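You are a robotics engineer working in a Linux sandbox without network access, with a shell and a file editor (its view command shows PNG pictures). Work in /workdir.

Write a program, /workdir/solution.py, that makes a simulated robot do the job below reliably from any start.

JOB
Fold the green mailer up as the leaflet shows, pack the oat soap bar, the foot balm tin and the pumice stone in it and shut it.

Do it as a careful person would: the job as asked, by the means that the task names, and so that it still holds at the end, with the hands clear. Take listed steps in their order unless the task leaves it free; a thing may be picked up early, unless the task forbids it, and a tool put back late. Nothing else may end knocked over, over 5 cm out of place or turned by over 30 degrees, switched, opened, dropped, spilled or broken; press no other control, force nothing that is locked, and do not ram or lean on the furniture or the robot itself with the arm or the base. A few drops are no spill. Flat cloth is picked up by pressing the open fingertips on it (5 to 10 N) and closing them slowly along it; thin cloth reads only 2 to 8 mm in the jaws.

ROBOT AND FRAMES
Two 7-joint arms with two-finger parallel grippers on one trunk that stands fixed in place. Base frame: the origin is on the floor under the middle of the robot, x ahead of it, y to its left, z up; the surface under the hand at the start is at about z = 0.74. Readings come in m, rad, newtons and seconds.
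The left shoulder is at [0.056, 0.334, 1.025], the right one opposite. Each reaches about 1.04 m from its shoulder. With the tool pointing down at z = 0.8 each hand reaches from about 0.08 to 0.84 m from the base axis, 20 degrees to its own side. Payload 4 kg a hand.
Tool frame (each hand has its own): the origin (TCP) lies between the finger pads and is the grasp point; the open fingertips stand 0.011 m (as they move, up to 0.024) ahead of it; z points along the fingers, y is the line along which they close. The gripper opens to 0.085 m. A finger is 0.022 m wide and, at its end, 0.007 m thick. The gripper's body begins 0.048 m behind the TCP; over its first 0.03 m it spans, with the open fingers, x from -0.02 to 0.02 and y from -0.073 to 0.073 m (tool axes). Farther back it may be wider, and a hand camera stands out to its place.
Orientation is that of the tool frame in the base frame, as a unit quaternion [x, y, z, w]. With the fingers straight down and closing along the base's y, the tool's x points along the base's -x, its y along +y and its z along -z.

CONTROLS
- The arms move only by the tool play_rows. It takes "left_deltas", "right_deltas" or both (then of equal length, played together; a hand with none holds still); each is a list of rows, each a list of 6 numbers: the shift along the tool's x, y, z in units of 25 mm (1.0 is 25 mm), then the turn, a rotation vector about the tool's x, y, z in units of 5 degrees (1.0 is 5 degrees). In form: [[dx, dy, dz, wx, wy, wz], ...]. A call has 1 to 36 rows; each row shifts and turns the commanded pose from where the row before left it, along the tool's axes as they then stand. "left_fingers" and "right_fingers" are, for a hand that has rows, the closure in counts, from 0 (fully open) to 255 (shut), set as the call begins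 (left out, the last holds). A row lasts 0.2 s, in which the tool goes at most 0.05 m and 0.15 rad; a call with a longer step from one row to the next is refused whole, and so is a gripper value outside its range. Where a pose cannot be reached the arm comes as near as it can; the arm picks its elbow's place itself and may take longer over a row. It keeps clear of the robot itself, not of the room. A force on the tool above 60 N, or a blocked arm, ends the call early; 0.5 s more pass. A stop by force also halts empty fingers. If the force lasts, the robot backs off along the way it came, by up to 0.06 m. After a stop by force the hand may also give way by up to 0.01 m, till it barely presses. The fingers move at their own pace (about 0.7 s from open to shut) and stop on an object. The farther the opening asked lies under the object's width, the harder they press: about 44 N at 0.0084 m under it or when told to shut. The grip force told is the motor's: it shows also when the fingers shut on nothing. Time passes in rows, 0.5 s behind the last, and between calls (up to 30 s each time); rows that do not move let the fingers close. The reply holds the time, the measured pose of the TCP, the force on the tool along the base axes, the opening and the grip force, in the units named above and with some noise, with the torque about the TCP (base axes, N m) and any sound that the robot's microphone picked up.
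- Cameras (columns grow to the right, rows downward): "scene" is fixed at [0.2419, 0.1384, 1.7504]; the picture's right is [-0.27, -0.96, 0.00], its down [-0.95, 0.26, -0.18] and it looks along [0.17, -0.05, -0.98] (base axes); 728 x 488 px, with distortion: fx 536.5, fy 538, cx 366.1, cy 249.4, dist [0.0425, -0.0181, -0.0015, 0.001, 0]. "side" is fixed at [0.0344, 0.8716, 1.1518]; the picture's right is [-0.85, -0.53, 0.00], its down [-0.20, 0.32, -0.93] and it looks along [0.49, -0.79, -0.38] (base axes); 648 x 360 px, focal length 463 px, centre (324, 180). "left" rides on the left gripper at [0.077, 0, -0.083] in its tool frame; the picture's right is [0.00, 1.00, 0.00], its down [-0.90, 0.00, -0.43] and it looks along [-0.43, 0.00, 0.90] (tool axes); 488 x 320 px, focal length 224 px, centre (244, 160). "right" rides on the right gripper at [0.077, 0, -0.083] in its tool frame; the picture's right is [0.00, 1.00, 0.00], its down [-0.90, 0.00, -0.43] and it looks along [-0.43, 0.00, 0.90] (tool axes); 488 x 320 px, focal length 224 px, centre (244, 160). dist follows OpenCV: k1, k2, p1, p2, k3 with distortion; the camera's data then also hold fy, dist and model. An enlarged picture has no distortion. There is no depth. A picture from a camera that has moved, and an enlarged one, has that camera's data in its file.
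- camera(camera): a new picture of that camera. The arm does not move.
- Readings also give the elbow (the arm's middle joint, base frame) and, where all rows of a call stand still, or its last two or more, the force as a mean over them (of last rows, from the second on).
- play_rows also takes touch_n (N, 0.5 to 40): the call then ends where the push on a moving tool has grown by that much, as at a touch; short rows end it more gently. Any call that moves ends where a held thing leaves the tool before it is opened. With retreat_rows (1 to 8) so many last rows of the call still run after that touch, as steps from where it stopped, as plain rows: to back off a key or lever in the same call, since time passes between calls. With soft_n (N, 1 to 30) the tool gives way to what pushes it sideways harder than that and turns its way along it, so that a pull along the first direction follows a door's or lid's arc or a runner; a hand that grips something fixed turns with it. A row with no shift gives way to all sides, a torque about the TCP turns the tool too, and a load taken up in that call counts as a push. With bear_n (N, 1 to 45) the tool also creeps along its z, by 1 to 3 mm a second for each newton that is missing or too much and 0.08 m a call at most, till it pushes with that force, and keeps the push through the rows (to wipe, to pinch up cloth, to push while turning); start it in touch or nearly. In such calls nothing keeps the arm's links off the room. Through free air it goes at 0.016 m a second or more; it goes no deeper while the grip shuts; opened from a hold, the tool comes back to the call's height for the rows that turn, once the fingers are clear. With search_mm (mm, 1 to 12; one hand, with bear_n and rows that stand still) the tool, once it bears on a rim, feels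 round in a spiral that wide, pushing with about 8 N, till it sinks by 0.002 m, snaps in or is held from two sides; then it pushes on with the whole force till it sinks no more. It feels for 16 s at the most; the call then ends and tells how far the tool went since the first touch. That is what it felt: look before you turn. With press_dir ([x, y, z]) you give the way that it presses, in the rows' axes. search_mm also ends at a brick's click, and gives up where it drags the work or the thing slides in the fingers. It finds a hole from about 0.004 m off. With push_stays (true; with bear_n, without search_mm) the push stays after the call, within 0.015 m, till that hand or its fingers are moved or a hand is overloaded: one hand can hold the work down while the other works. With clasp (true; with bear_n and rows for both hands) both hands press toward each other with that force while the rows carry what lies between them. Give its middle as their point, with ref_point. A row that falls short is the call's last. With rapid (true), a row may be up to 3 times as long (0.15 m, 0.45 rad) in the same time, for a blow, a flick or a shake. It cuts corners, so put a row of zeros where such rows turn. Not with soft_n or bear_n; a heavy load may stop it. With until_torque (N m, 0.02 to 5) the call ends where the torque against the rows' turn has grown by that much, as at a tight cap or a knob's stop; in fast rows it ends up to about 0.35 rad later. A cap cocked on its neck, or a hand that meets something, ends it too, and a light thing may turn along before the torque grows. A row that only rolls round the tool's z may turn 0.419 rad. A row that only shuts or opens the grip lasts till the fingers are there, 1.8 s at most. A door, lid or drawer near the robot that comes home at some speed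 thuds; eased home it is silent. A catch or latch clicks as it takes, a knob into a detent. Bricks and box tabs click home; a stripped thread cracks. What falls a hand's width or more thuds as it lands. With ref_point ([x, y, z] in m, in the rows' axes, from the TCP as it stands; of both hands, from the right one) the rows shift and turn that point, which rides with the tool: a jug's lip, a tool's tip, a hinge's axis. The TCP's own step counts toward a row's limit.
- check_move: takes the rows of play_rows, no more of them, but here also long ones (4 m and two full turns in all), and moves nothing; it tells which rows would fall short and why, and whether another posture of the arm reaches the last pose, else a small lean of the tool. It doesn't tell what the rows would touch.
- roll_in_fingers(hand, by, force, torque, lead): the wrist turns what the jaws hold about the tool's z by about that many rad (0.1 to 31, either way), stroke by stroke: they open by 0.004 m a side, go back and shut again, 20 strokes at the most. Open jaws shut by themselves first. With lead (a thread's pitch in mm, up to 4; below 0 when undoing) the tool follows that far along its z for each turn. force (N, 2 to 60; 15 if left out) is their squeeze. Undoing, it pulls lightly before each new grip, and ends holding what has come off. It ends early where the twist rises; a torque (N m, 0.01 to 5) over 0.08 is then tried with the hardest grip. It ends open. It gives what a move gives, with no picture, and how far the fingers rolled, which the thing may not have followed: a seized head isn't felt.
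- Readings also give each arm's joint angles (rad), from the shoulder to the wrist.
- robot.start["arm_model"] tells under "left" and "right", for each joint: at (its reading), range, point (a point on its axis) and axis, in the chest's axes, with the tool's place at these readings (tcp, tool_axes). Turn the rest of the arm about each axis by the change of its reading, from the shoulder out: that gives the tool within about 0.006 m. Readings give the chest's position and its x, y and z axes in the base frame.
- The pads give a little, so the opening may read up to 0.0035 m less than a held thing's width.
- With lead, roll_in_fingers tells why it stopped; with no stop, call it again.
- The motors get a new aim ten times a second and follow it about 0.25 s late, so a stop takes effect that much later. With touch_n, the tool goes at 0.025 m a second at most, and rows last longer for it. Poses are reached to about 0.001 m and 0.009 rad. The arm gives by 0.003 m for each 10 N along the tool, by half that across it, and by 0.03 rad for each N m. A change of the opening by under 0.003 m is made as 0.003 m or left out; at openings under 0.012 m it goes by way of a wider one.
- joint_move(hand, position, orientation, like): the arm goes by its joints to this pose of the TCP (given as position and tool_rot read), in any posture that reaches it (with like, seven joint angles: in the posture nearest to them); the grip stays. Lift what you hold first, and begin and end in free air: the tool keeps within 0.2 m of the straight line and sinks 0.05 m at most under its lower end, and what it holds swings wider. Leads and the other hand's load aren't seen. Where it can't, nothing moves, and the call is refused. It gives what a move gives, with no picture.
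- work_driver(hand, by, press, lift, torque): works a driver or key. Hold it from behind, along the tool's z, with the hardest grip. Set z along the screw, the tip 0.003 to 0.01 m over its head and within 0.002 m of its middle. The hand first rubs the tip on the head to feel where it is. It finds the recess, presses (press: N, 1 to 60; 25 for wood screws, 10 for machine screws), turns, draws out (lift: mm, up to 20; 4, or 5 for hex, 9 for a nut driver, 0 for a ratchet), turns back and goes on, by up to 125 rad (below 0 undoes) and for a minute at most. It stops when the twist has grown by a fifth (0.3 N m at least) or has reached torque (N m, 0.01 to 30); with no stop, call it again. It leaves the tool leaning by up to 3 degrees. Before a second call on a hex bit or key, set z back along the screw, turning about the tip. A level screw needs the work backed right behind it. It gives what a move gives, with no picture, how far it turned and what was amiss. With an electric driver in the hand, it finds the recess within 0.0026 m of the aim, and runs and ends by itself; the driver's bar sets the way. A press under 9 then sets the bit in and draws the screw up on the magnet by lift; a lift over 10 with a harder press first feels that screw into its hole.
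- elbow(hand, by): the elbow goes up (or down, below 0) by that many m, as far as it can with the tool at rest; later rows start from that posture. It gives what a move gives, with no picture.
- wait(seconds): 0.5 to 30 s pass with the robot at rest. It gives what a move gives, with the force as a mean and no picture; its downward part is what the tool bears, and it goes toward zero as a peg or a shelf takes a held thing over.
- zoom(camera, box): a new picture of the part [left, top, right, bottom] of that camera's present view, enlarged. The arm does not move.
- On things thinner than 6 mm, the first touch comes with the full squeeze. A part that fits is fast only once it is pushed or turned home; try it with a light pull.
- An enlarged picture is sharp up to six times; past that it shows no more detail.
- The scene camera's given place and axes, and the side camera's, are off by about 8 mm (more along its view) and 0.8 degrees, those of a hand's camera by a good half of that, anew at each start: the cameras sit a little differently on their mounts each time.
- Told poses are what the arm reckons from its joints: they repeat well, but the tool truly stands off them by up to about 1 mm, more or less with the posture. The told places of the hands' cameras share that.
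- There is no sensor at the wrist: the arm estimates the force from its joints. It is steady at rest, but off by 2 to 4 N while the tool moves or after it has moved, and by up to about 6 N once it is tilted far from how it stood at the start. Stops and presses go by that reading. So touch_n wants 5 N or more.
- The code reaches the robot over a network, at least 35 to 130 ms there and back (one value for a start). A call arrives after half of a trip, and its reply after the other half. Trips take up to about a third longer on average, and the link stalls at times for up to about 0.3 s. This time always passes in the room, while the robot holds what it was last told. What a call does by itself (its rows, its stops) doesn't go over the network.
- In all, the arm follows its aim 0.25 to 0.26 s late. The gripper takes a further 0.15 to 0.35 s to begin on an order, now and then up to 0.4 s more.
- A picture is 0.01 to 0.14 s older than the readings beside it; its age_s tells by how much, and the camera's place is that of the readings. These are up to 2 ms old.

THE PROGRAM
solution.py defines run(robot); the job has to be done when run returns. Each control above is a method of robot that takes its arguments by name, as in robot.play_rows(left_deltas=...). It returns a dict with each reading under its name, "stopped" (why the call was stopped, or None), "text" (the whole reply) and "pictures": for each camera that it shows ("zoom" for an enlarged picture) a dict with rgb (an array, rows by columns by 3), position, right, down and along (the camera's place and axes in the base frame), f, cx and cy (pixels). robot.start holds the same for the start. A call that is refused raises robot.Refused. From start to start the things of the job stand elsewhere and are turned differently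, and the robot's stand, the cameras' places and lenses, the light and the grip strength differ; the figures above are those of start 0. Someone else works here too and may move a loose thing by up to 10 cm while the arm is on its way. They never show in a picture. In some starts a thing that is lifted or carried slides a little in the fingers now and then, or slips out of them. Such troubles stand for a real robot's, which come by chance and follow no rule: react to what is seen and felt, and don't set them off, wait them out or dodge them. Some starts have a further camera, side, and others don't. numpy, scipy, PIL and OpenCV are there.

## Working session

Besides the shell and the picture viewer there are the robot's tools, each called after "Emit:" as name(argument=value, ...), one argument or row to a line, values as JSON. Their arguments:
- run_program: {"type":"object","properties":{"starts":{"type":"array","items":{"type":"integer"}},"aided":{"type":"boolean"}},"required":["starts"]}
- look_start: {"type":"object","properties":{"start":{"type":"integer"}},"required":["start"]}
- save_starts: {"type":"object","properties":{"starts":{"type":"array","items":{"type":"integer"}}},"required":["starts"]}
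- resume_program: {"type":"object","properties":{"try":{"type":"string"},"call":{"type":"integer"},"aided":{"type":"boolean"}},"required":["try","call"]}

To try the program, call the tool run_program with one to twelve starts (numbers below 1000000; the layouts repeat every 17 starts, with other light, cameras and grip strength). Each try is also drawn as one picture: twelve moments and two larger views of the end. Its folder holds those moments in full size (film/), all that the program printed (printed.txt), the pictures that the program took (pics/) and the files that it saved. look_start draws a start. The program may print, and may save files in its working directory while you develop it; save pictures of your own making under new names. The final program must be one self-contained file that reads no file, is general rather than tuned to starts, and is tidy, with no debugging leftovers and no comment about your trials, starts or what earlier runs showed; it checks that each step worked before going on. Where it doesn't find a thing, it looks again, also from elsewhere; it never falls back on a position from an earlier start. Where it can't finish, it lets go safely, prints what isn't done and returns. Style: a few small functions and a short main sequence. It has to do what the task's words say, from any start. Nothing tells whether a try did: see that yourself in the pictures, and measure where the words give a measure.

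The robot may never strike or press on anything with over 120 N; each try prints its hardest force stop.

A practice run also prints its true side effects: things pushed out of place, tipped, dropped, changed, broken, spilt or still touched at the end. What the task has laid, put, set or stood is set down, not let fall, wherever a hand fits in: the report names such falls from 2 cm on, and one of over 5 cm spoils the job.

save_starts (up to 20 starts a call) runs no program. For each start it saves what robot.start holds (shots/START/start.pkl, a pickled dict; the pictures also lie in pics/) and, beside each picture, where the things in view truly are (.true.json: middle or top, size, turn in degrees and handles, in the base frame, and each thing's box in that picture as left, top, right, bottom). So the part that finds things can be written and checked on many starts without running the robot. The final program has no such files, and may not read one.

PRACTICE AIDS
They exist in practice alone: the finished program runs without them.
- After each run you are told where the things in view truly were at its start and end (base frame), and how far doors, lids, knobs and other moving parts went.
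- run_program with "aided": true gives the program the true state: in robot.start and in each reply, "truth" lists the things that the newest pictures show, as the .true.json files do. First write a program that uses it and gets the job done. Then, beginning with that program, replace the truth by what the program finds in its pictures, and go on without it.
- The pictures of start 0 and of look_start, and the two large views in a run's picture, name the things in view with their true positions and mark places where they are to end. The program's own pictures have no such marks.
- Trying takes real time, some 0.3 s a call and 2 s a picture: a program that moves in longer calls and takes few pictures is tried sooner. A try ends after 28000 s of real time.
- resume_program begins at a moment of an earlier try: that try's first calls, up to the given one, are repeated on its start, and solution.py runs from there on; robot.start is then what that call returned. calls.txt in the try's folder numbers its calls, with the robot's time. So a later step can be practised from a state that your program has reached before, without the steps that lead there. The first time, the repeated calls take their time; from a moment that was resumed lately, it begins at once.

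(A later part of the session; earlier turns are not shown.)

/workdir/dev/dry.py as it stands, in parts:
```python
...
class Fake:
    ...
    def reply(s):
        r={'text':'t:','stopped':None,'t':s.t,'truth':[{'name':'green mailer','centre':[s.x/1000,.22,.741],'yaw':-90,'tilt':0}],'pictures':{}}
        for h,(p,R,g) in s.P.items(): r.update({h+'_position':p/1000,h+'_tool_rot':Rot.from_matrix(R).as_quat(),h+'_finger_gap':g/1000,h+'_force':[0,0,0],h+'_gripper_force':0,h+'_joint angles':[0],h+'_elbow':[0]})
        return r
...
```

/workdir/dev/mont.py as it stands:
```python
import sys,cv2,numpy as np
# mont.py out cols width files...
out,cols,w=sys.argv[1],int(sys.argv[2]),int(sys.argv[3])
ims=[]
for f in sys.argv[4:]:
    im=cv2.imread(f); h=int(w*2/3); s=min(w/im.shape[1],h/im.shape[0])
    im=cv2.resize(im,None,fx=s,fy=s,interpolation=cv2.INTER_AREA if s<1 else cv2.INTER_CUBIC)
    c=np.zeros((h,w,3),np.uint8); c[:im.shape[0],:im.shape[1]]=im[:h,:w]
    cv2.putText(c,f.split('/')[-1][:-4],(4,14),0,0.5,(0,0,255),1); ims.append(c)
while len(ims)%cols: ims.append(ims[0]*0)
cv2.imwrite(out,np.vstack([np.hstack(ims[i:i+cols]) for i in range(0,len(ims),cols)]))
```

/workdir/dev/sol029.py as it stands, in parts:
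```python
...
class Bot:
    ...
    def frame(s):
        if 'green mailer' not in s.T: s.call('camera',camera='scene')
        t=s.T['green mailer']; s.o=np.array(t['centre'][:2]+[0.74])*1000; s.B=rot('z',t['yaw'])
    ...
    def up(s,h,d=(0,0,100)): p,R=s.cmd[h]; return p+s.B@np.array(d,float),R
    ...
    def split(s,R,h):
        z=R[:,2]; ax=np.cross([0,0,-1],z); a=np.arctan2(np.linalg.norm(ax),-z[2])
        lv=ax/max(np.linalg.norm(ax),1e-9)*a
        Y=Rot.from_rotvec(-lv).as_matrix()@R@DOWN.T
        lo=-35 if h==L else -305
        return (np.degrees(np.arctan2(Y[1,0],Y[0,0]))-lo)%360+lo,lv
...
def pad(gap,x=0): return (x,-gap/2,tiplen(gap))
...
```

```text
truly, at the start (base frame, m): green mailer middle [0.391, 0.302, 0.741], turned -108.0 degrees; oat soap bar middle [0.518, -0.055, 0.755], turned 138.0 degrees; green mailer inside top [0.394, 0.301, 0.743], turned -108.0 degrees; foot balm tin middle [0.466, -0.113, 0.754], turned 138.0 degrees; pumice stone middle [0.414, -0.171, 0.755], turned 138.0 degrees; gift tray middle [0.466, -0.113, 0.746], turned 138.0 degrees; green mailer left back ear middle [0.502, 0.38, 0.741], turned to 0.0 degrees (shut 90.0, open 0.0); green mailer left lid wing middle [0.578, 0.344, 0.741], turned to 0.0 degrees (shut 90.0, open 0.0); green mailer back wall middle [0.47, 0.276, 0.741], turned to -0.0 degrees (shut 90.0, open 0.0); green mailer lid middle [0.547, 0.251, 0.741], turned to -0.0 degrees (shut 90.0, open 0.0); green mailer left outer wall middle [0.427, 0.414, 0.741], turned to -0.0 degrees (shut 90.0, open 0.0); green mailer left wall top middle [0.437, 0.445, 0.741], turned to 0.0 degrees (shut 90.0, open 0.0); green mailer left inner wall middle [0.447, 0.475, 0.741], turned to 0.0 degrees (shut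 90.0, open 0.0); green mailer tuck flap middle [0.621, 0.227, 0.741], turned to -0.0 degrees (shut 90.0, open 0.0); green mailer left front ear middle [0.347, 0.431, 0.741], turned to -0.0 degrees (shut 90.0, open 0.0); green mailer right lid wing middle [0.517, 0.158, 0.741], turned to 0.0 degrees (shut 90.0, open 0.0)
truly, at the end (base frame, m): green mailer middle [0.391, 0.302, 0.741], turned -108.0 degrees; oat soap bar middle [0.518, -0.055, 0.755], turned 138.0 degrees; green mailer inside top [0.394, 0.301, 0.743], turned -108.0 degrees; foot balm tin middle [0.466, -0.113, 0.754], turned 138.0 degrees; pumice stone middle [0.414, -0.171, 0.755], turned 138.0 degrees; green mailer left outer wall middle [0.427, 0.414, 0.741], turned to -0.0 degrees (shut 90.0, open 0.0); green mailer right back ear middle [0.434, 0.174, 0.741], turned to 0.0 degrees (shut 90.0, open 0.0); green mailer left wall top middle [0.437, 0.445, 0.741], turned to 0.0 degrees (shut 90.0, open 0.0); green mailer left inner wall middle [0.447, 0.475, 0.741], turned to 0.0 degrees (shut 90.0, open 0.0); green mailer left back ear middle [0.502, 0.38, 0.741], turned to 0.0 degrees (shut 90.0, open 0.0); green mailer right lid wing middle [0.517, 0.158, 0.741], turned to 0.0 degrees (shut 90.0, open 0.0); green mailer right outer wall middle [0.354, 0.191, 0.741], turned to -0.0 degrees (shut 90.0, open 0.0); green mailer left front ear middle [0.347, 0.431, 0.741], turned to -0.0 degrees (shut 90.0, open 0.0); green mailer right wall top middle [0.344, 0.16, 0.741], turned to 0.0 degrees (shut 90.0, open 0.0); green mailer right inner wall middle [0.334, 0.13, 0.741], turned to 0.0 degrees (shut 90.0, open 0.0); green mailer back wall middle [0.47, 0.276, 0.741], turned to -0.0 degrees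 (shut 90.0, open 0.0)
truly, parts that move: green mailer left back ear turns from 90 (shut) to 0 (open) degrees: 0 at the start, 0 to 0 on the way, 0 at the end; green mailer left lid wing turns from 90 (shut) to 0 (open) degrees: 0 at the start, 0 to 0 on the way, 0 at the end; green mailer back wall turns from 90 (shut) to 0 (open) degrees: -0 at the start, -0 to -0 on the way, -0 at the end; green mailer lid turns from 90 (shut) to 0 (open) degrees: -0 at the start, -0 to -0 on the way, -0 at the end; green mailer left outer wall turns from 90 (shut) to 0 (open) degrees: -0 at the start, -0 to -0 on the way, -0 at the end; green mailer left wall top turns from 90 (shut) to 0 (open) degrees: 0 at the start, 0 to 0 on the way, 0 at the end; green mailer left inner wall turns from 90 (shut) to 0 (open) degrees: 0 at the start, 0 to 0 on the way, 0 at the end; green mailer tuck flap turns from 90 (shut) to 0 (open) degrees: -0 at the start, -0 to -0 on the way, -0 at the end
    left [-0.9  0.8 -1.8  1.6  0.8  1.7  2.2] elbow [ 24.  58. 131.]
    right [-0.3  0.5 -1.2  1.5  0.5  1.5  2.2] elbow [ 26. -39. 139.]
    left [-0.4  0.5 -1.2  1.6  0.5  1.4  0.7] elbow [ 25.  43. 139.]
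    right [ 0.1  0.5 -0.7  1.4  0.3  1.4  0.7] elbow [ 25. -32. 140.]
    left [-1.1  0.9 -1.6  1.8  0.9  1.5  2.1] elbow [ 21.  62. 129.]
    right [ 0.6  1.  -0.9  0.8  0.7  1.5  1.6] elbow [ 35. -14. 126.]

start 10: the program ran to its end; ended at 12 s after 11 calls; force stops 0; side effects: none; picture: runs/030_start10/film.png
truly, at the start (base frame, m): green mailer middle [0.488, 0.269, 0.741], turned -62.0 degrees; oat soap bar middle [0.441, -0.127, 0.755], turned -91.0 degrees; green mailer inside top [0.492, 0.271, 0.743], turned -62.0 degrees; foot balm tin middle [0.519, -0.128, 0.754], turned -91.0 degrees; pumice stone middle [0.597, -0.129, 0.755], turned -91.0 degrees; green mailer back wall middle [0.562, 0.309, 0.741], turned to -0.0 degrees (shut 90.0, open 0.0); green mailer left back ear middle [0.509, 0.404, 0.741], turned to 0.0 degrees (shut 90.0, open 0.0); green mailer left outer wall middle [0.433, 0.373, 0.741], turned to -0.0 degrees (shut 90.0, open 0.0); green mailer left lid wing middle [0.587, 0.434, 0.741], turned to 0.0 degrees (shut 90.0, open 0.0); green mailer lid middle [0.633, 0.347, 0.741], turned to -0.0 degrees (shut 90.0, open 0.0); green mailer left wall top middle [0.417, 0.401, 0.741], turned to 0.0 degrees (shut 90.0, open 0.0); green mailer left inner wall middle [0.402, 0.429, 0.741], turned to 0.0 degrees (shut 90.0, open 0.0); green mailer front wall middle [0.416, 0.23, 0.741], turned to 0.0 degrees (shut 90.0, open 0.0); green mailer right back ear middle [0.612, 0.212, 0.741], turned to 0.0 degrees (shut 90.0, open 0.0); green mailer left front ear middle [0.365, 0.326, 0.741], turned to -0.0 degrees (shut 90.0, open 0.0); green mailer right lid wing middle [0.68, 0.261, 0.741], turned to 0.0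 degrees (shut 90.0, open 0.0)
truly, at the end (base frame, m): green mailer middle [0.488, 0.269, 0.741], turned -62.0 degrees; oat soap bar middle [0.441, -0.127, 0.755], turned -91.0 degrees; green mailer inside top [0.492, 0.271, 0.743], turned -62.0 degrees; foot balm tin middle [0.519, -0.128, 0.754], turned -91.0 degrees; pumice stone middle [0.597, -0.129, 0.755], turned -91.0 degrees; green mailer right outer wall middle [0.544, 0.166, 0.741], turned to -0.0 degrees (shut 90.0, open 0.0); green mailer right wall top middle [0.56, 0.137, 0.741], turned to 0.0 degrees (shut 90.0, open 0.0); green mailer left back ear middle [0.509, 0.404, 0.741], turned to 0.0 degrees (shut 90.0, open 0.0); green mailer left lid wing middle [0.587, 0.434, 0.741], turned to 0.0 degrees (shut 90.0, open 0.0); green mailer right inner wall middle [0.575, 0.109, 0.741], turned to 0.0 degrees (shut 90.0, open 0.0); green mailer right front ear middle [0.468, 0.135, 0.741], turned to -0.0 degrees (shut 90.0, open 0.0); green mailer right back ear middle [0.612, 0.212, 0.741], turned to 0.0 degrees (shut 90.0, open 0.0); green mailer back wall middle [0.562, 0.309, 0.741], turned to -0.0 degrees (shut 90.0, open 0.0); green mailer lid middle [0.633, 0.347, 0.741], turned to -0.0 degrees (shut 90.0, open 0.0); green mailer left outer wall middle [0.433, 0.373, 0.741], turned to -0.0 degrees (shut 90.0, open 0.0); green mailer left wall top middle [0.417, 0.401, 0.741], turned to 0.0 degrees (shut 90.0, open 0.0)
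truly, parts that move: green mailer back wall turns from 90 (shut) to 0 (open) degrees: -0 at the start, -0 to -0 on the way, -0 at the end; green mailer left back ear turns from 90 (shut) to 0 (open) degrees: 0 at the start, 0 to 0 on the way, 0 at the end; green mailer left outer wall turns from 90 (shut) to 0 (open) degrees: -0 at the start, -0 to -0 on the way, -0 at the end; green mailer left lid wing turns from 90 (shut) to 0 (open) degrees: 0 at the start, 0 to 0 on the way, 0 at the end; green mailer lid turns from 90 (shut) to 0 (open) degrees: -0 at the start, -0 to -0 on the way, -0 at the end; green mailer left wall top turns from 90 (shut) to 0 (open) degrees: 0 at the start, 0 to 0 on the way, 0 at the end; green mailer left inner wall turns from 90 (shut) to 0 (open) degrees: 0 at the start, 0 to 0 on the way, 0 at the end; green mailer front wall turns from 90 (shut) to 0 (open) degrees: 0 at the start, 0 to 0 on the way, 0 at the end
    left [-0.9  0.8 -1.8  1.6  0.8  1.7  2.2] elbow [ 24.  57. 131.]
    right [-0.3  0.5 -1.2  1.5  0.5  1.5  2.2] elbow [ 25. -39. 139.]
    left [-0.4  0.5 -1.2  1.6  0.5  1.4  0.7] elbow [ 25.  42. 139.]
    right [ 0.1  0.5 -0.7  1.4  0.3  1.4  0.7] elbow [ 25. -32. 140.]
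    left [-0.8  1.  -1.4  1.5  1.   1.5  2.2] elbow [ 28.  59. 127.]
    right [ 0.7  1.2 -0.8  0.3  0.7  1.8  1.9] elbow [ 36.  -9. 119.]

start 12: the program ran to its end; ended at 13 s after 11 calls; force stops 0; side effects: none; picture: runs/030_start12/film.png
truly, at the start (base frame, m): green mailer middle [0.434, 0.226, 0.741], turned -168.0 degrees; oat soap bar middle [0.384, -0.143, 0.755], turned -115.0 degrees; green mailer inside top [0.435, 0.223, 0.743], turned -168.0 degrees; foot balm tin middle [0.455, -0.176, 0.754], turned -115.0 degrees; pumice stone middle [0.526, -0.209, 0.755], turned -115.0 degrees; green mailer left outer wall middle [0.549, 0.251, 0.741], turned to -0.0 degrees (shut 90.0, open 0.0); green mailer left front ear middle [0.523, 0.329, 0.741], turned to -0.0 degrees (shut 90.0, open 0.0); green mailer front wall middle [0.417, 0.307, 0.741], turned to 0.0 degrees (shut 90.0, open 0.0); green mailer left wall top middle [0.581, 0.258, 0.741], turned to 0.0 degrees (shut 90.0, open 0.0); green mailer left back ear middle [0.558, 0.17, 0.741], turned to 0.0 degrees (shut 90.0, open 0.0); green mailer back wall middle [0.452, 0.145, 0.741], turned to -0.0 degrees (shut 90.0, open 0.0); green mailer left inner wall middle [0.612, 0.265, 0.741], turned to 0.0 degrees (shut 90.0, open 0.0); gift tray middle [0.455, -0.176, 0.746], turned -115.0 degrees; green mailer right outer wall middle [0.319, 0.202, 0.741], turned to -0.0 degrees (shut 90.0, open 0.0); green mailer left lid wing middle [0.565, 0.086, 0.741], turned to 0.0 degrees (shut 90.0, open 0.0); green mailer lid middle [0.469, 0.066, 0.741], turned to -0.0 degrees (shut 90.0, open 0.0)
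truly, at the end (base frame, m): green mailer middle [0.434, 0.226, 0.741], turned -168.0 degrees; oat soap bar middle [0.384, -0.143, 0.755], turned -115.0 degrees; green mailer inside top [0.435, 0.223, 0.743], turned -168.0 degrees; foot balm tin middle [0.455, -0.176, 0.754], turned -115.0 degrees; pumice stone middle [0.526, -0.209, 0.755], turned -115.0 degrees; green mailer lid middle [0.469, 0.066, 0.741], turned to -0.0 degrees (shut 90.0, open 0.0); green mailer front wall middle [0.417, 0.307, 0.741], turned to 0.0 degrees (shut 90.0, open 0.0); green mailer left front ear middle [0.523, 0.329, 0.741], turned to -0.0 degrees (shut 90.0, open 0.0); green mailer tuck flap middle [0.485, -0.01, 0.741], turned to -0.0 degrees (shut 90.0, open 0.0); green mailer back wall middle [0.452, 0.145, 0.741], turned to -0.0 degrees (shut 90.0, open 0.0); green mailer right lid wing middle [0.373, 0.044, 0.741], turned to 0.0 degrees (shut 90.0, open 0.0); green mailer left lid wing middle [0.565, 0.086, 0.741], turned to 0.0 degrees (shut 90.0, open 0.0); green mailer left outer wall middle [0.549, 0.251, 0.741], turned to -0.0 degrees (shut 90.0, open 0.0); green mailer left wall top middle [0.581, 0.258, 0.741], turned to 0.0 degrees (shut 90.0, open 0.0); green mailer right back ear middle [0.345, 0.124, 0.741], turned to 0.0 degrees (shut 90.0, open 0.0); green mailer left back ear middle [0.558, 0.17, 0.741], turned to 0.0 degrees (shut 90.0, open 0.0)
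truly, parts that move: green mailer left outer wall turns from 90 (shut) to 0 (open) degrees: -0 at the start, -0 to -0 on the way, -0 at the end; green mailer left front ear turns from 90 (shut) to 0 (open) degrees: -0 at the start, -0 to -0 on the way, -0 at the end; green mailer front wall turns from 90 (shut) to 0 (open) degrees: 0 at the start, 0 to 0 on the way, 0 at the end; green mailer left wall top turns from 90 (shut) to 0 (open) degrees: 0 at the start, 0 to 0 on the way, 0 at the end; green mailer left back ear turns from 90 (shut) to 0 (open) degrees: 0 at the start, 0 to 0 on the way, 0 at the end; green mailer back wall turns from 90 (shut) to 0 (open) degrees: -0 at the start, -0 to -0 on the way, -0 at the end; green mailer left inner wall turns from 90 (shut) to 0 (open) degrees: 0 at the start, 0 to 0 on the way, 0 at the end; green mailer right outer wall turns from 90 (shut) to 0 (open) degrees: -0 at the start, -0 to -0 on the way, -0 at the end
    left [-0.9  0.8 -1.8  1.6  0.8  1.7  2.2] elbow [ 24.  58. 131.]
    right [-0.3  0.5 -1.2  1.5  0.5  1.5  2.2] elbow [ 26. -39. 139.]
    left [-0.4  0.5 -1.2  1.6  0.5  1.4  0.7] elbow [ 25.  42. 139.]
    right [ 0.1  0.5 -0.7  1.4  0.3  1.4  0.7] elbow [ 25. -32. 140.]
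    left [-0.8  0.9 -1.5  1.8  0.9  1.4  1.9] elbow [ 27.  56. 130.]
    right [ 0.3  0.8 -0.9  1.2  0.6  1.4  1.6] elbow [ 36. -23. 131.]

start 13: the program ran to its end; ended at 18 s after 11 calls; force stops 0; side effects: none; picture: runs/030_start13/film.png
truly, at the start (base frame, m): green mailer middle [0.481, 0.254, 0.741], turned -138.0 degrees; oat soap bar middle [0.447, -0.108, 0.755], turned -75.0 degrees; green mailer inside top [0.483, 0.251, 0.743], turned -138.0 degrees; foot balm tin middle [0.522, -0.088, 0.754], turned -75.0 degrees; pumice stone middle [0.598, -0.069, 0.755], turned -75.0 degrees; green mailer front wall middle [0.426, 0.315, 0.741], turned to 0.0 degrees (shut 90.0, open 0.0); green mailer left front ear middle [0.507, 0.387, 0.741], turned to -0.0 degrees (shut 90.0, open 0.0); green mailer left outer wall middle [0.568, 0.332, 0.741], turned to -0.0 degrees (shut 90.0, open 0.0); gift tray middle [0.522, -0.088, 0.746], turned -75.0 degrees; green mailer left wall top middle [0.592, 0.354, 0.741], turned to 0.0 degrees (shut 90.0, open 0.0); green mailer right front ear middle [0.345, 0.242, 0.741], turned to -0.0 degrees (shut 90.0, open 0.0); green mailer left inner wall middle [0.616, 0.375, 0.741], turned to 0.0 degrees (shut 90.0, open 0.0); green mailer back wall middle [0.536, 0.192, 0.741], turned to -0.0 degrees (shut 90.0, open 0.0); green mailer left back ear middle [0.616, 0.265, 0.741], turned to 0.0 degrees (shut 90.0, open 0.0); green mailer right outer wall middle [0.393, 0.175, 0.741], turned to -0.0 degrees (shut 90.0, open 0.0); green mailer right lid wing middle [0.518, 0.065, 0.741], turned to 0.0 degrees (shut 90.0, open 0.0)
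truly, at the end (base frame, m): green mailer middle [0.481, 0.254, 0.741], turned -138.0 degrees; oat soap bar middle [0.447, -0.108, 0.755], turned -75.0 degrees; green mailer inside top [0.483, 0.251, 0.743], turned -138.0 degrees; foot balm tin middle [0.522, -0.088, 0.754], turned -75.0 degrees; pumice stone middle [0.598, -0.069, 0.755], turned -75.0 degrees; green mailer right lid wing middle [0.518, 0.065, 0.741], turned to 0.0 degrees (shut 90.0, open 0.0); green mailer left front ear middle [0.507, 0.387, 0.741], turned to -0.0 degrees (shut 90.0, open 0.0); green mailer left outer wall middle [0.568, 0.332, 0.741], turned to -0.0 degrees (shut 90.0, open 0.0); green mailer left wall top middle [0.592, 0.354, 0.741], turned to 0.0 degrees (shut 90.0, open 0.0); green mailer lid middle [0.591, 0.131, 0.741], turned to -0.0 degrees (shut 90.0, open 0.0); green mailer right back ear middle [0.454, 0.12, 0.741], turned to 0.0 degrees (shut 90.0, open 0.0); green mailer left inner wall middle [0.616, 0.375, 0.741], turned to 0.0 degrees (shut 90.0, open 0.0); green mailer back wall middle [0.536, 0.192, 0.741], turned to -0.0 degrees (shut 90.0, open 0.0); green mailer front wall middle [0.426, 0.315, 0.741], turned to 0.0 degrees (shut 90.0, open 0.0); green mailer tuck flap middle [0.643, 0.073, 0.741], turned to -0.0 degrees (shut 90.0, open 0.0); green mailer left back ear middle [0.616, 0.265, 0.741], turned to 0.0 degrees (shut 90.0, open 0.0)
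truly, parts that move: green mailer front wall turns from 90 (shut) to 0 (open) degrees: 0 at the start, 0 to 0 on the way, 0 at the end; green mailer left front ear turns from 90 (shut) to 0 (open) degrees: -0 at the start, -0 to -0 on the way, -0 at the end; green mailer left outer wall turns from 90 (shut) to 0 (open) degrees: -0 at the start, -0 to -0 on the way, -0 at the end; green mailer left wall top turns from 90 (shut) to 0 (open) degrees: 0 at the start, 0 to 0 on the way, 0 at the end; green mailer right front ear turns from 90 (shut) to 0 (open) degrees: -0 at the start, -0 to -0 on the way, -0 at the end; green mailer left inner wall turns from 90 (shut) to 0 (open) degrees: 0 at the start, 0 to 0 on the way, 0 at the end; green mailer back wall turns from 90 (shut) to 0 (open) degrees: -0 at the start, -0 to -0 on the way, -0 at the end; green mailer left back ear turns from 90 (shut) to 0 (open) degrees: 0 at the start, 0 to 0 on the way, 0 at the end
    left [-0.9  0.8 -1.8  1.6  0.8  1.7  2.2] elbow [ 24.  58. 131.]
    right [-0.3  0.5 -1.2  1.5  0.5  1.5  2.2] elbow [ 25. -39. 139.]
    left [-0.4  0.5 -1.2  1.6  0.5  1.4  0.7] elbow [ 25.  42. 139.]
    right [ 0.1  0.5 -0.7  1.4  0.3  1.4  0.7] elbow [ 25. -32. 140.]
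    left [-0.7  0.9 -1.5  1.5  0.9  1.5  2.1] elbow [ 30.  57. 128.]
    right [ 0.5  1.  -0.9  0.8  0.7  1.6  1.7] elbow [ 38. -18. 126.]
```

```bash
cd /workdir && python3 dev/mont.py dev/a.png 6 320 $(for i in 1 3 4 9 12; do ls runs/030_start$i/pics/*.png | grep -v /000_; done)
```

```text
(no output)
```

View /workdir/dev/a.png

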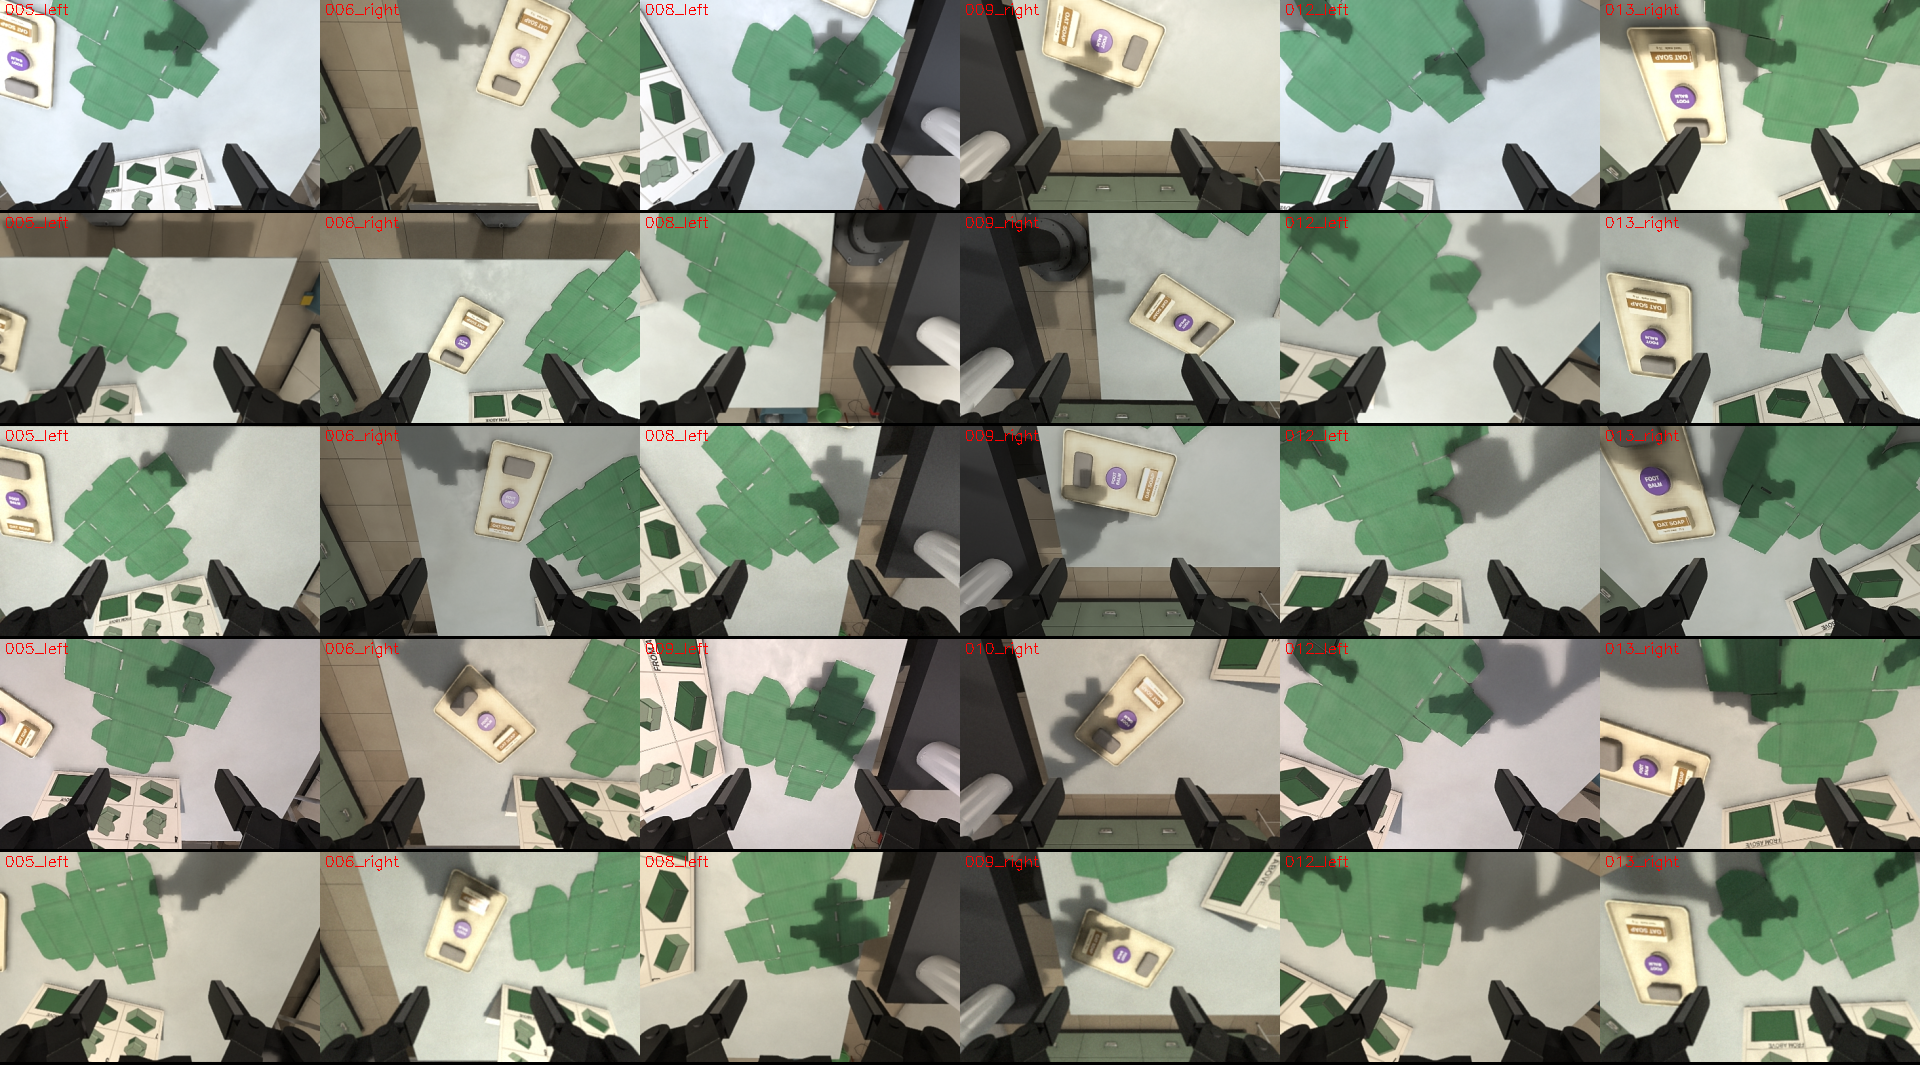

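```bash
cd /workdir && ls runs/02[0-9]*/pics/*_left.png runs/02[0-9]*/pics/*_right.png | grep -v /000_; python3 dev/mont.py dev/a.png 3 640 $(ls runs/02[5-9]*/pics/*_left.png runs/02[5-9]*/pics/*_right.png | grep -v /000_ | tail -9)
```

```text
runs/025_start0/pics/132_left.png
runs/026_start0/pics/186_right.png
runs/027_start0/pics/163_right.png
runs/027_start0/pics/177_right.png
runs/027_start0/pics/187_right.png
runs/028_start0/pics/164_right.png
runs/028_start0/pics/178_right.png
runs/028_start0/pics/188_right.png
runs/029_start0/pics/163_right.png
runs/029_start0/pics/176_right.png
runs/029_start0/pics/185_right.png
runs/029_start0/pics/219_right.png
runs/029_start0/pics/227_right.png
```

View /workdir/dev/a.png

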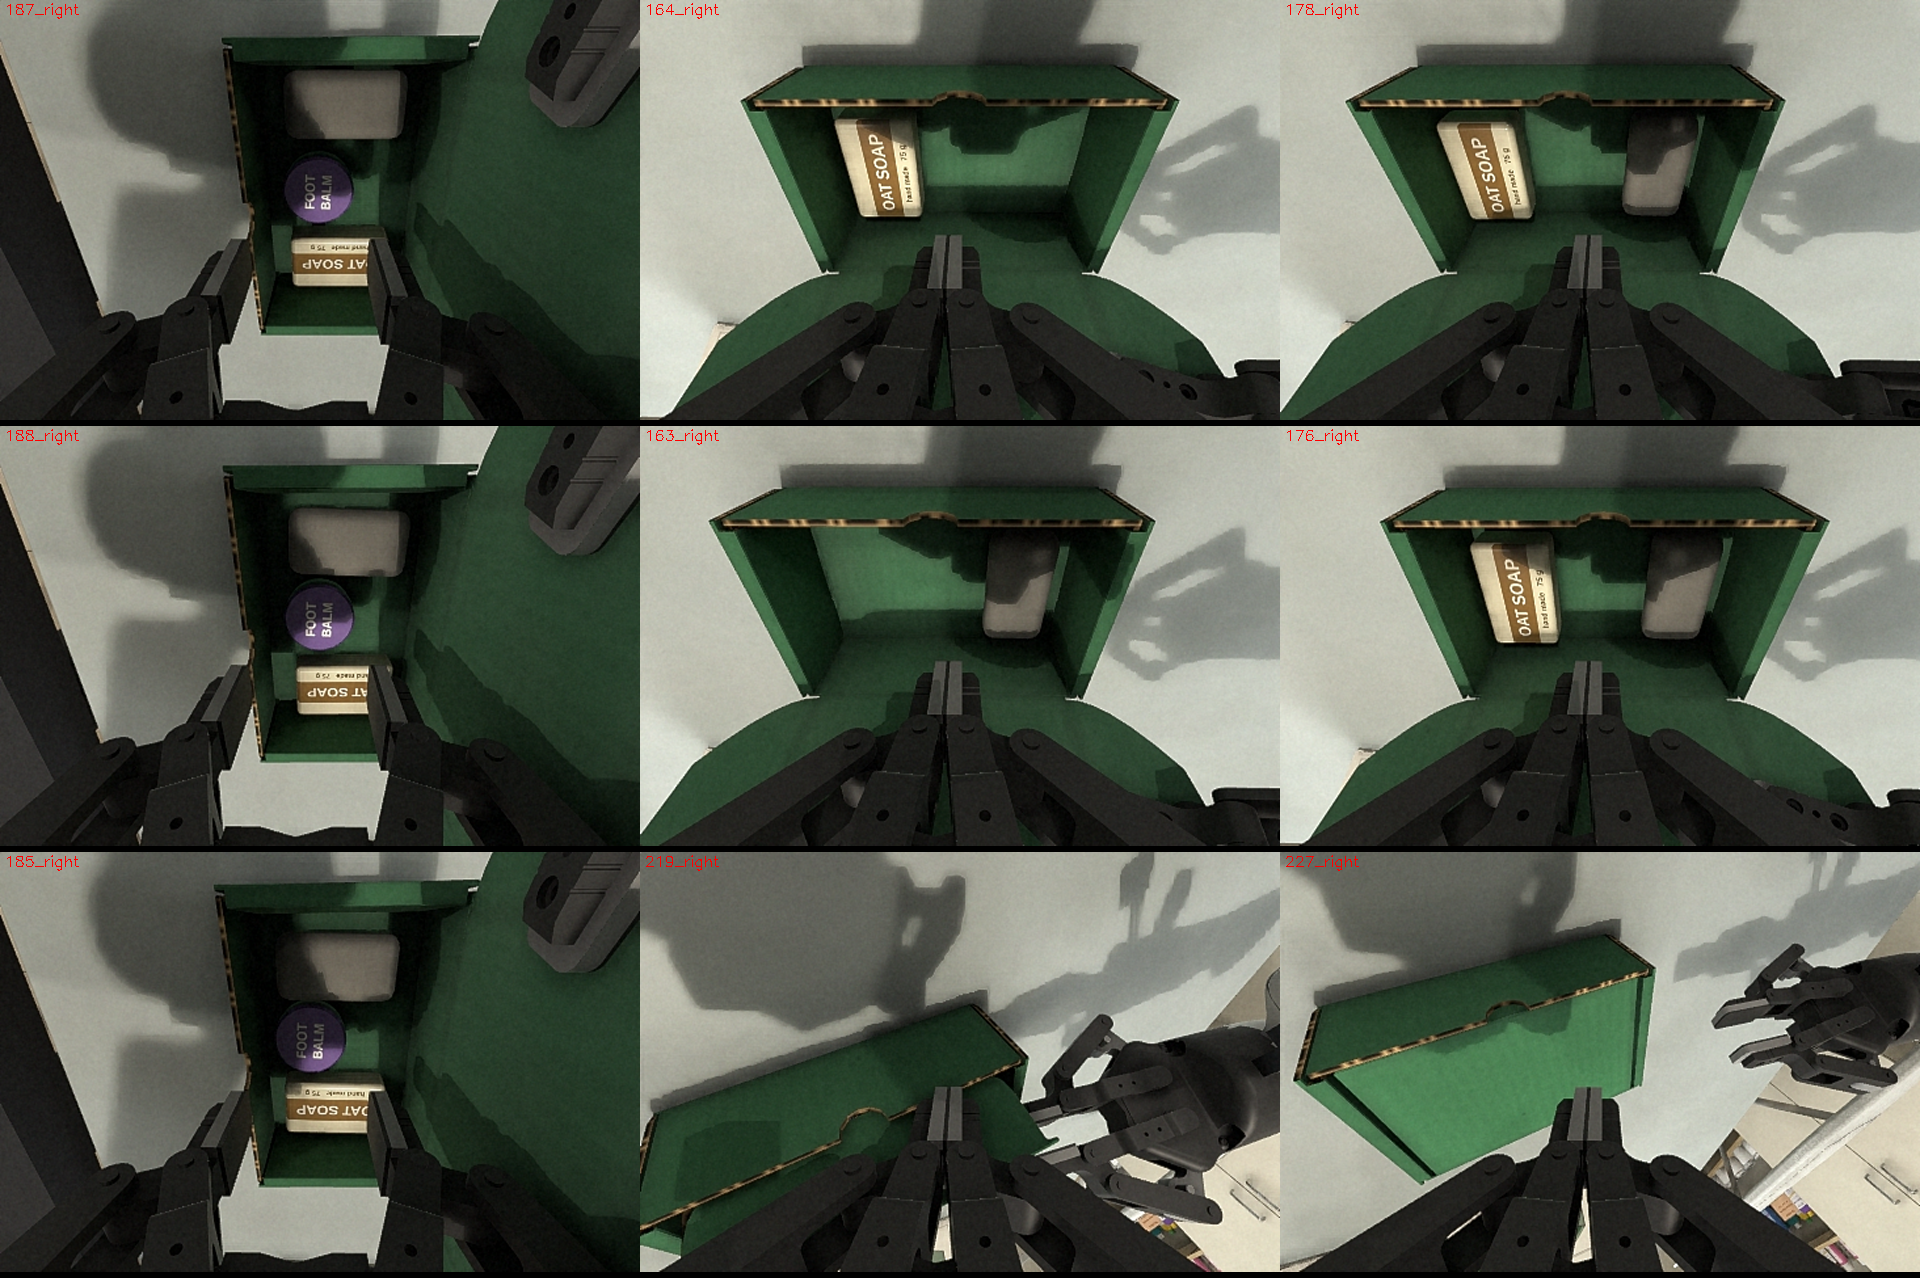

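```bash
mkdir -p /workdir/src && cd /workdir && cat > src/a_model.py <<'E'
"""Fold a roll-end mailer, pack three things in it and shut it.

Lengths are in mm and angles in degrees. The box frame lies on the table under the middle of the
mailer's floor: x runs to the right wall, y towards the lid, z up. Sides are -1 (left) and +1 (right).
"""
from collections import defaultdict

import cv2
import numpy as np
from scipy.spatial.transform import Rotation

LEFT, RIGHT = -1, 1
HAND = {LEFT: 'left', RIGHT: 'right'}
TABLE = 740.0
DOWN = np.diag([-1.0, 1.0, -1.0])
TIP = np.array([0, 0, 24.2])


class Failed(Exception):
    """A step did not work; the message tells what is left undone."""


# ---------------------------------------------------------------- geometry

def sin(a):
    return np.sin(np.radians(a))


def cos(a):
    return np.cos(np.radians(a))


def rot(axis, angle):
    c, s = cos(angle), sin(angle)
    return np.array({'x': [[1, 0, 0], [0, c, -s], [0, s, c]],
                     'y': [[c, 0, s], [0, 1, 0], [-s, 0, c]],
                     'z': [[c, -s, 0], [s, c, 0], [0, 0, 1]]}[axis])


def aim(spin, front=0, right=0):
    """Fingers down and spun about the vertical, the wrist then leaning to the front and to the right."""
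    return rot('x', front) @ rot('y', right) @ rot('z', spin) @ DOWN


def reach(gap):
    """How far the fingertips stand ahead of the TCP at this opening."""
    return np.sqrt(57.5 ** 2 - (gap / 2 - 5.5) ** 2) - 33


def mirrored(half):
    return half + [(-x, y) for x, y in half[::-1]]


def panels():
    """Each panel of the blank: (parent, axis of its crease, the crease's offset, outline when flat)."""
    notch = [(11 * sin(a), -112 + 11 * cos(a)) for a in (15, 45, 70, 90)]
    corner = [(50.3 + 22 * cos(a), 246.5 + 22 * sin(a)) for a in (0, 22, 45, 68, 90)]
    table = {'floor': (None, 'x', 0, mirrored([(88.3, -54.1), (88.3, 54.1)])),
             'front': ('floor', 'x', -54.1, mirrored(notch + [(85, -112), (85, -54.1)])),
             'back': ('floor', 'x', 54.1, mirrored([(85, 54.1), (85, 112)])),
             'lid': ('back', 'x', 112, mirrored([(77.2, 112), (77.2, 216.8)])),
             'tuck': ('lid', 'x', 216.8, mirrored([(72.3, 216.8)] + corner))}
    ear = [(85, 57), (131, 57), (134.5, 61), (134.5, 94), (110, 108.5), (85, 110)]
    wing = [(77.2, 114), (86, 116), (97, 122), (110, 136), (125.5, 158), (125.5, 192.5), (77.2, 210)]
    inner = [(153, 51), (208.5, 48.3), (208.5, 38), (211, 37), (211, 20), (208.5, 19)]
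    for s in HAND:
        for name, parent, outline in (
                ('front ear', 'front', [(x, -y) for x, y in ear]), ('back ear', 'back', ear), ('wing', 'lid', wing),
                ('outer', 'floor', [(88.3, -55.3), (146.2, -55.3), (146.2, 55.3), (88.3, 55.3)]),
                ('top', ('outer', s), [(146.2, -51.3), (153, -51.3), (153, 51.3), (146.2, 51.3)]),
                ('inner', ('top', s), inner + [(x, -y) for x, y in inner[::-1]])):
            table[name, s] = (parent, 'y', s * outline[0][0], [(s * x, y) for x, y in outline])
    return table


PANELS = panels()


def box_frame(state):
    return np.array([state['x'], state['y'], TABLE]), rot('z', state['yaw'])


def slabs(state):
    """The mid-plane outline and the normal of each panel in the base frame, for a state that holds the
    mailer's x, y and yaw and the angle of each crease."""
    frames, found = {None: box_frame(state)}, []
    for name, (parent, axis, offset, outline) in PANELS.items():
        origin, R = frames[parent]
        pivot = np.array([0, offset, 1.5] if axis == 'x' else [offset, 0, 1.5])
        fold = rot(axis, state[name] * np.sign(offset) * (1 if axis == 'x' else -1))
        origin, R = frames[name] = origin + R @ (pivot - fold @ pivot), R @ fold
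        found.append((np.array(outline) @ R[:, :2].T + origin + 1.5 * R[:, 2], R[:, 2]))
    return found


def gripper_hulls(gap):
    """Corner points of convex pieces that enclose a gripper, in its tool frame."""
    def block(x0, x1, y0, y1, z0, z1):
        return [(x, y, z) for x in (x0, x1) for y in (y0, y1) for z in (z0, z1)]
    y, z = gap / 2, reach(gap)
    joint = block(-18, 18, y, y + 32, z - 54, z - 37)
    finger = [block(-11, 11, y, y + 13, z - 40, z), joint + block(-18, 18, 6, 66, -88, -68)]
    body = [block(-62, 40, -42, 42, -135, -85) + block(-20, 20, -35, 35, -70, -63), block(-45, 45, -45, 45, -330, -135)]
    return [np.array(h) * (1, s, 1) for h in finger for s in (-1, 1)] + [np.array(h) for h in body]
E
cat > src/b_see.py <<'E'


# ---------------------------------------------------------------- seeing the mailer

class View:
    """One picture of a hand camera, white-balanced, with the share of green card in each pixel and with
    the grippers masked out. The state's entries (side, 0..5) correct the camera's given place and axes."""

    def __init__(self, side, reply, state):
        picture = reply['pictures'][HAND[side]]
        self.side, self.f, self.centre = side, picture['f'], np.array([picture['cx'], picture['cy']]) - 0.5
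        self.place = 1000 * np.array(picture['position'])
        self.axes = np.array([picture['right'], picture['down'], picture['along']]).T
        self.rgb = np.asarray(picture['rgb'], np.float32)
        self.size = np.array(self.rgb.shape[1::-1])
        self.free = self.unhidden(reply, state)
        if ('white', side) not in state:
            state['white', side] = self.table_colour(state)
        self.rgb /= state['white', side]
        self.green = self.card_share()

    def camera(self, state):
        error = np.array([state[self.side, i] for i in range(6)])
        return self.place + self.axes @ error[:3], self.axes @ Rotation.from_rotvec(np.radians(error[3:])).as_matrix()

    def pixels(self, seen):
        return self.centre + self.f * seen[..., :2] / np.maximum(seen[..., 2:], 1e-3)

    def paint(self, shapes, scale=1.0, convex=False):
        """A mask of polygons given in the camera's frame."""
        mask = np.zeros((self.size[::-1] * scale).astype(int), np.uint8)
        for shape in shapes:
            ahead = in_front(shape, convex)
            if len(ahead) > 2:
                corners = np.int32(np.round(16 * ((self.pixels(ahead) + 0.5) * scale - 0.5)))
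                cv2.fillPoly(mask, [cv2.convexHull(corners) if convex else corners], 255, shift=4)
        return mask

    def unhidden(self, reply, state):
        place, axes = self.camera(state)
        hulls = []
        for side, hand in HAND.items():
            p, R = measured(reply, side)
            pieces = gripper_hulls(1000 * reply[hand + '_finger_gap'])
            hulls += [(h @ R.T + p - place) @ axes for h in (pieces[:4] if side == self.side else pieces)]
        margin = 9 if state[self.side, 0] else 31
        return cv2.dilate(self.paint(hulls, convex=True), np.ones((margin, margin), np.uint8)) == 0

    def table_colour(self, state):
        """The tint of the bare table: the commonest among the bright pixels that are not green."""
        colours = self.rgb[self.free] + 1
        colours = colours[(colours[:, 1] < 1.2 * colours[:, 0]) & (colours.max(1) < 253)]
        colours = colours[colours[:, 1] > np.percentile(colours[:, 1], 50)]
        return np.median(colours / colours[:, 1:2], axis=0)

    def card_share(self):
        r, g, b = cv2.split(cv2.GaussianBlur(self.rgb, (0, 0), 0.6))
        excess = g - (r + b) / 2
        pure = np.minimum(excess / (g + 6) / 0.22, (g - r) / (g + 6) / 0.22)
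        near = np.ones((5, 5), np.uint8)
        edge = excess / np.maximum(cv2.dilate(excess, near), 1) * (cv2.dilate(pure, near) > 1)
        inside = cv2.erode(np.clip(2 * pure - 1, 0, 1), np.ones((3, 3), np.uint8))
        return np.maximum(np.clip(2 * edge - 0.5, 0, 1), inside)

    def outline(self, state, parts, scale):
        place, axes = self.camera(state)
        faces = [(p + 1.5 * n * np.sign((place - p[0]) @ n) - place) @ axes for p, n in parts]
        return self.paint(faces, scale).astype(np.float32) / 255

    def from_above(self, image, state, x, y, z=0.0):
        """The image's values at these base-frame places, z over the table; 0 outside the picture."""
        place, axes = self.camera(state)
        uv = self.pixels((np.dstack([x, y, np.full(x.shape, TABLE + z)]) - place) @ axes)
        return cv2.remap(np.float32(image), np.float32(uv), None, cv2.INTER_LINEAR)


def measured(reply, side):
    hand = HAND[side]
    return 1000 * np.array(reply[hand + '_position']), Rotation.from_quat(reply[hand + '_tool_rot']).as_matrix()


def in_front(points, convex, near=8.0):
    """The part of a polygon, or of a convex body, that lies in front of the camera."""
    if points[:, 2].min() > near:
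        return points
    kept = []
    for i, a in enumerate(points):
        if a[2] > near:
            kept.append(a)
        for b in points[:i] if convex else [points[(i + 1) % len(points)]]:
            if (a[2] > near) != (b[2] > near):
                kept.append(a + (b - a) * (near - a[2]) / (b[2] - a[2]))
    return np.array(kept)


def mismatch(views, state, coarse):
    """The model's silhouette less the green that is seen, blurred, at 1/coarse of the pictures' size."""
    parts, rows = slabs(state), []
    for view in views:
        size = tuple(int(n) for n in view.size // coarse)
        shrink = lambda image: cv2.resize(np.float32(image), size, interpolation=cv2.INTER_AREA)
        error = (shrink(view.outline(state, parts, 2 / coarse)) - shrink(view.green)) * shrink(view.free)
        rows.append(cv2.GaussianBlur(error, (0, 0), 1.0).ravel())
    return np.concatenate(rows)


def fit(views, state, spread, levels=(8, 4, 2, 1)):
    """Fits the entries of the state that spread names, each held near its old value by its spread."""
    keys, sigma = list(spread), np.array(list(spread.values()), float)
    start, state = np.array([state[k] for k in keys]), state.copy()
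    for coarse in levels:
        for _ in range(8):
            now = np.array([state[k] for k in keys])
            error = mismatch(views, state, coarse)
            steps = coarse * np.minimum(0.15 * sigma, 0.6)
            slopes = np.array([(mismatch(views, defaultdict(float, {**state, k: v + d}), coarse) - error) / d
                               for k, v, d in zip(keys, now, steps)], np.float64)
            move = np.linalg.solve(0.15 * slopes @ slopes.T + np.diag(sigma ** -2),
                                   (start - now) / sigma ** 2 - 0.15 * slopes @ error)
            state.update(zip(keys, now + move))
            if np.all(abs(move) < 0.4 * steps):
                break
    return state


def misfit(views, state):
    """The share of the model's visible outline that does not run along an edge of the green."""
    parts, wrong, length = slabs(state), 0, 0
    for view in views:
        mask, near = np.uint8(view.outline(state, parts, 1) > 0.5), np.ones((7, 7), np.uint8)
        rim = (mask > cv2.erode(mask, np.ones((3, 3), np.uint8))) & view.free
        green = np.uint8(view.green > 0.5)
        wrong += np.sum(rim & (cv2.dilate(green, near) == cv2.erode(green, near)))
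        length += rim.sum()
    return wrong / length if length > 100 else 1.0


GRID = 4.0
GRID_X, GRID_Y = np.meshgrid(np.arange(100, 1000, GRID), np.arange(-500, 800, GRID), indexing='ij')


def table_map(views, state, image_of):
    """The mean over the views of an image, laid onto the table's grid; nan where no view shows the table."""
    total = sum(v.from_above(image_of(v) * v.free, state, GRID_X, GRID_Y) for v in views)
    weight = sum(v.from_above(v.free, state, GRID_X, GRID_Y) for v in views)
    return np.where(weight > 0.5, total / np.maximum(weight, 0.5), np.nan)


def find_blank(views, state):
    """The flat blank's x, y and yaw, by a search of the whole table."""
    votes = np.float32(np.nan_to_num(table_map(views, state, lambda v: v.green) - 0.5))
    half, best = int(300 / GRID), []
    for yaw in range(-270, 90, 5):
        stencil = np.zeros((2 * half + 1,) * 2, np.float32)
        for points, _ in slabs(defaultdict(float, yaw=yaw)):
            cv2.fillPoly(stencil, [np.int32(np.round(points[:, 1::-1] / GRID + half))], 1)
        score = cv2.matchTemplate(np.pad(votes, half), stencil, cv2.TM_CCORR)
        at = np.unravel_index(score.argmax(), score.shape)
        best.append((score[at], GRID_X[at], GRID_Y[at], yaw))
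    return dict(zip(('x', 'y', 'yaw'), max(best)[1:]))
E
cat > dev/t1.py <<'E'
import sys,pickle,time,glob
src=open('/workdir/src/a_model.py').read()+open('/workdir/src/b_see.py').read(); exec(src)
np.set_printoptions(precision=2,suppress=True,linewidth=200)
def load(d):
    V,T=pickle.load(open(d+'/views.pkl','rb')); st=defaultdict(float)
    mk=lambda:[View(-1 if h=='left' else 1,dict(r,pictures={h:p}),st) for h,p,r in V]
    return mk,T,st
def overlay(v,st):
    im=np.uint8(np.clip(v.rgb[...,::-1],0,255)).copy(); im[~v.free]=im[~v.free]//2+[80,0,0]
    m=np.uint8(v.outline(st,slabs(st),1)>.5); im[m>cv2.erode(m,np.ones((3,3),np.uint8))]=(0,0,255); return im
def true_pose(T):
    loc={'floor':(0,0),'back wall':(0,83),'lid':(0,164.4),'tuck flap':(0,242.6),'front wall':(0,-83)}
    for n,s in(('left',-1),('right',1)): loc.update({n+' outer wall':(117.2*s,0),n+' wall top':(149.6*s,0),n+' inner wall':(181*s,0)})
    P=[(loc[k],np.array(T[k]['centre'][:2])*1000) for k in loc if k in T]+[((0,0),np.array(T['green mailer']['centre'][:2])*1000)]
    A=np.array([p[0] for p in P]);B=np.array([p[1] for p in P]); a=(A-A.mean(0))@[1,1j]; b=(B-B.mean(0))@[1,1j]
    th=np.angle((b*a.conj()).sum()); c=B.mean(0)@[1,1j]-np.exp(1j*th)*(A.mean(0)@[1,1j]); return np.array([c.real,c.imag,np.degrees(th)])
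if __name__=='__main__':
  out={};ims=[]
  for d in sorted(glob.glob('/workdir/runs/030_*')):
    mk,T,st=load(d); t=time.time(); V=mk(); st.update(find_blank(V,st)); t1=time.time()-t
    P={'x':30,'y':30,'yaw':8}; C={(s,i):4 if i<3 else .5 for s in HAND for i in range(6)}
    st.update(fit(V,st,{**P,**C})); tp=true_pose(T)
    print(d[-7:],'err',np.array([st['x'],st['y'],st['yaw']])-tp,[np.array([st[s,i] for i in range(6)]) for s in HAND],'misfit %.2f'%misfit(V,st),'t %.1f %.1f'%(t1,time.time()-t))
    out[d]=dict(st); V=mk()
    if d[-2:] in('t1','12'): ims+=[np.hstack([overlay(v,st) for v in V[2:6]]),np.hstack([cv2.cvtColor(np.uint8(255*v.green),8) for v in V[2:6]])]
  pickle.dump(out,open('/workdir/dev/cal.pkl','wb')); cv2.imwrite('/workdir/dev/a.png',np.vstack(ims))
E
python3 dev/t1.py
```

```text
Traceback (most recent call last):
  File "/workdir/dev/t1.py", line 20, in <module>
    mk,T,st=load(d); t=time.time(); V=mk(); st.update(find_blank(V,st)); t1=time.time()-t
                                      ~~^^
  File "/workdir/dev/t1.py", line 6, in <lambda>
    mk=lambda:[View(-1 if h=='left' else 1,dict(r,pictures={h:p}),st) for h,p,r in V]
               ~~~~^^^^^^^^^^^^^^^^^^^^^^^^^^^^^^^^^^^^^^^^^^^^^^^^^^
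  File "<string>", line 120, in __init__
  File "<string>", line 147, in unhidden
  File "<string>", line 183, in measured
KeyError: 'left_position'
```

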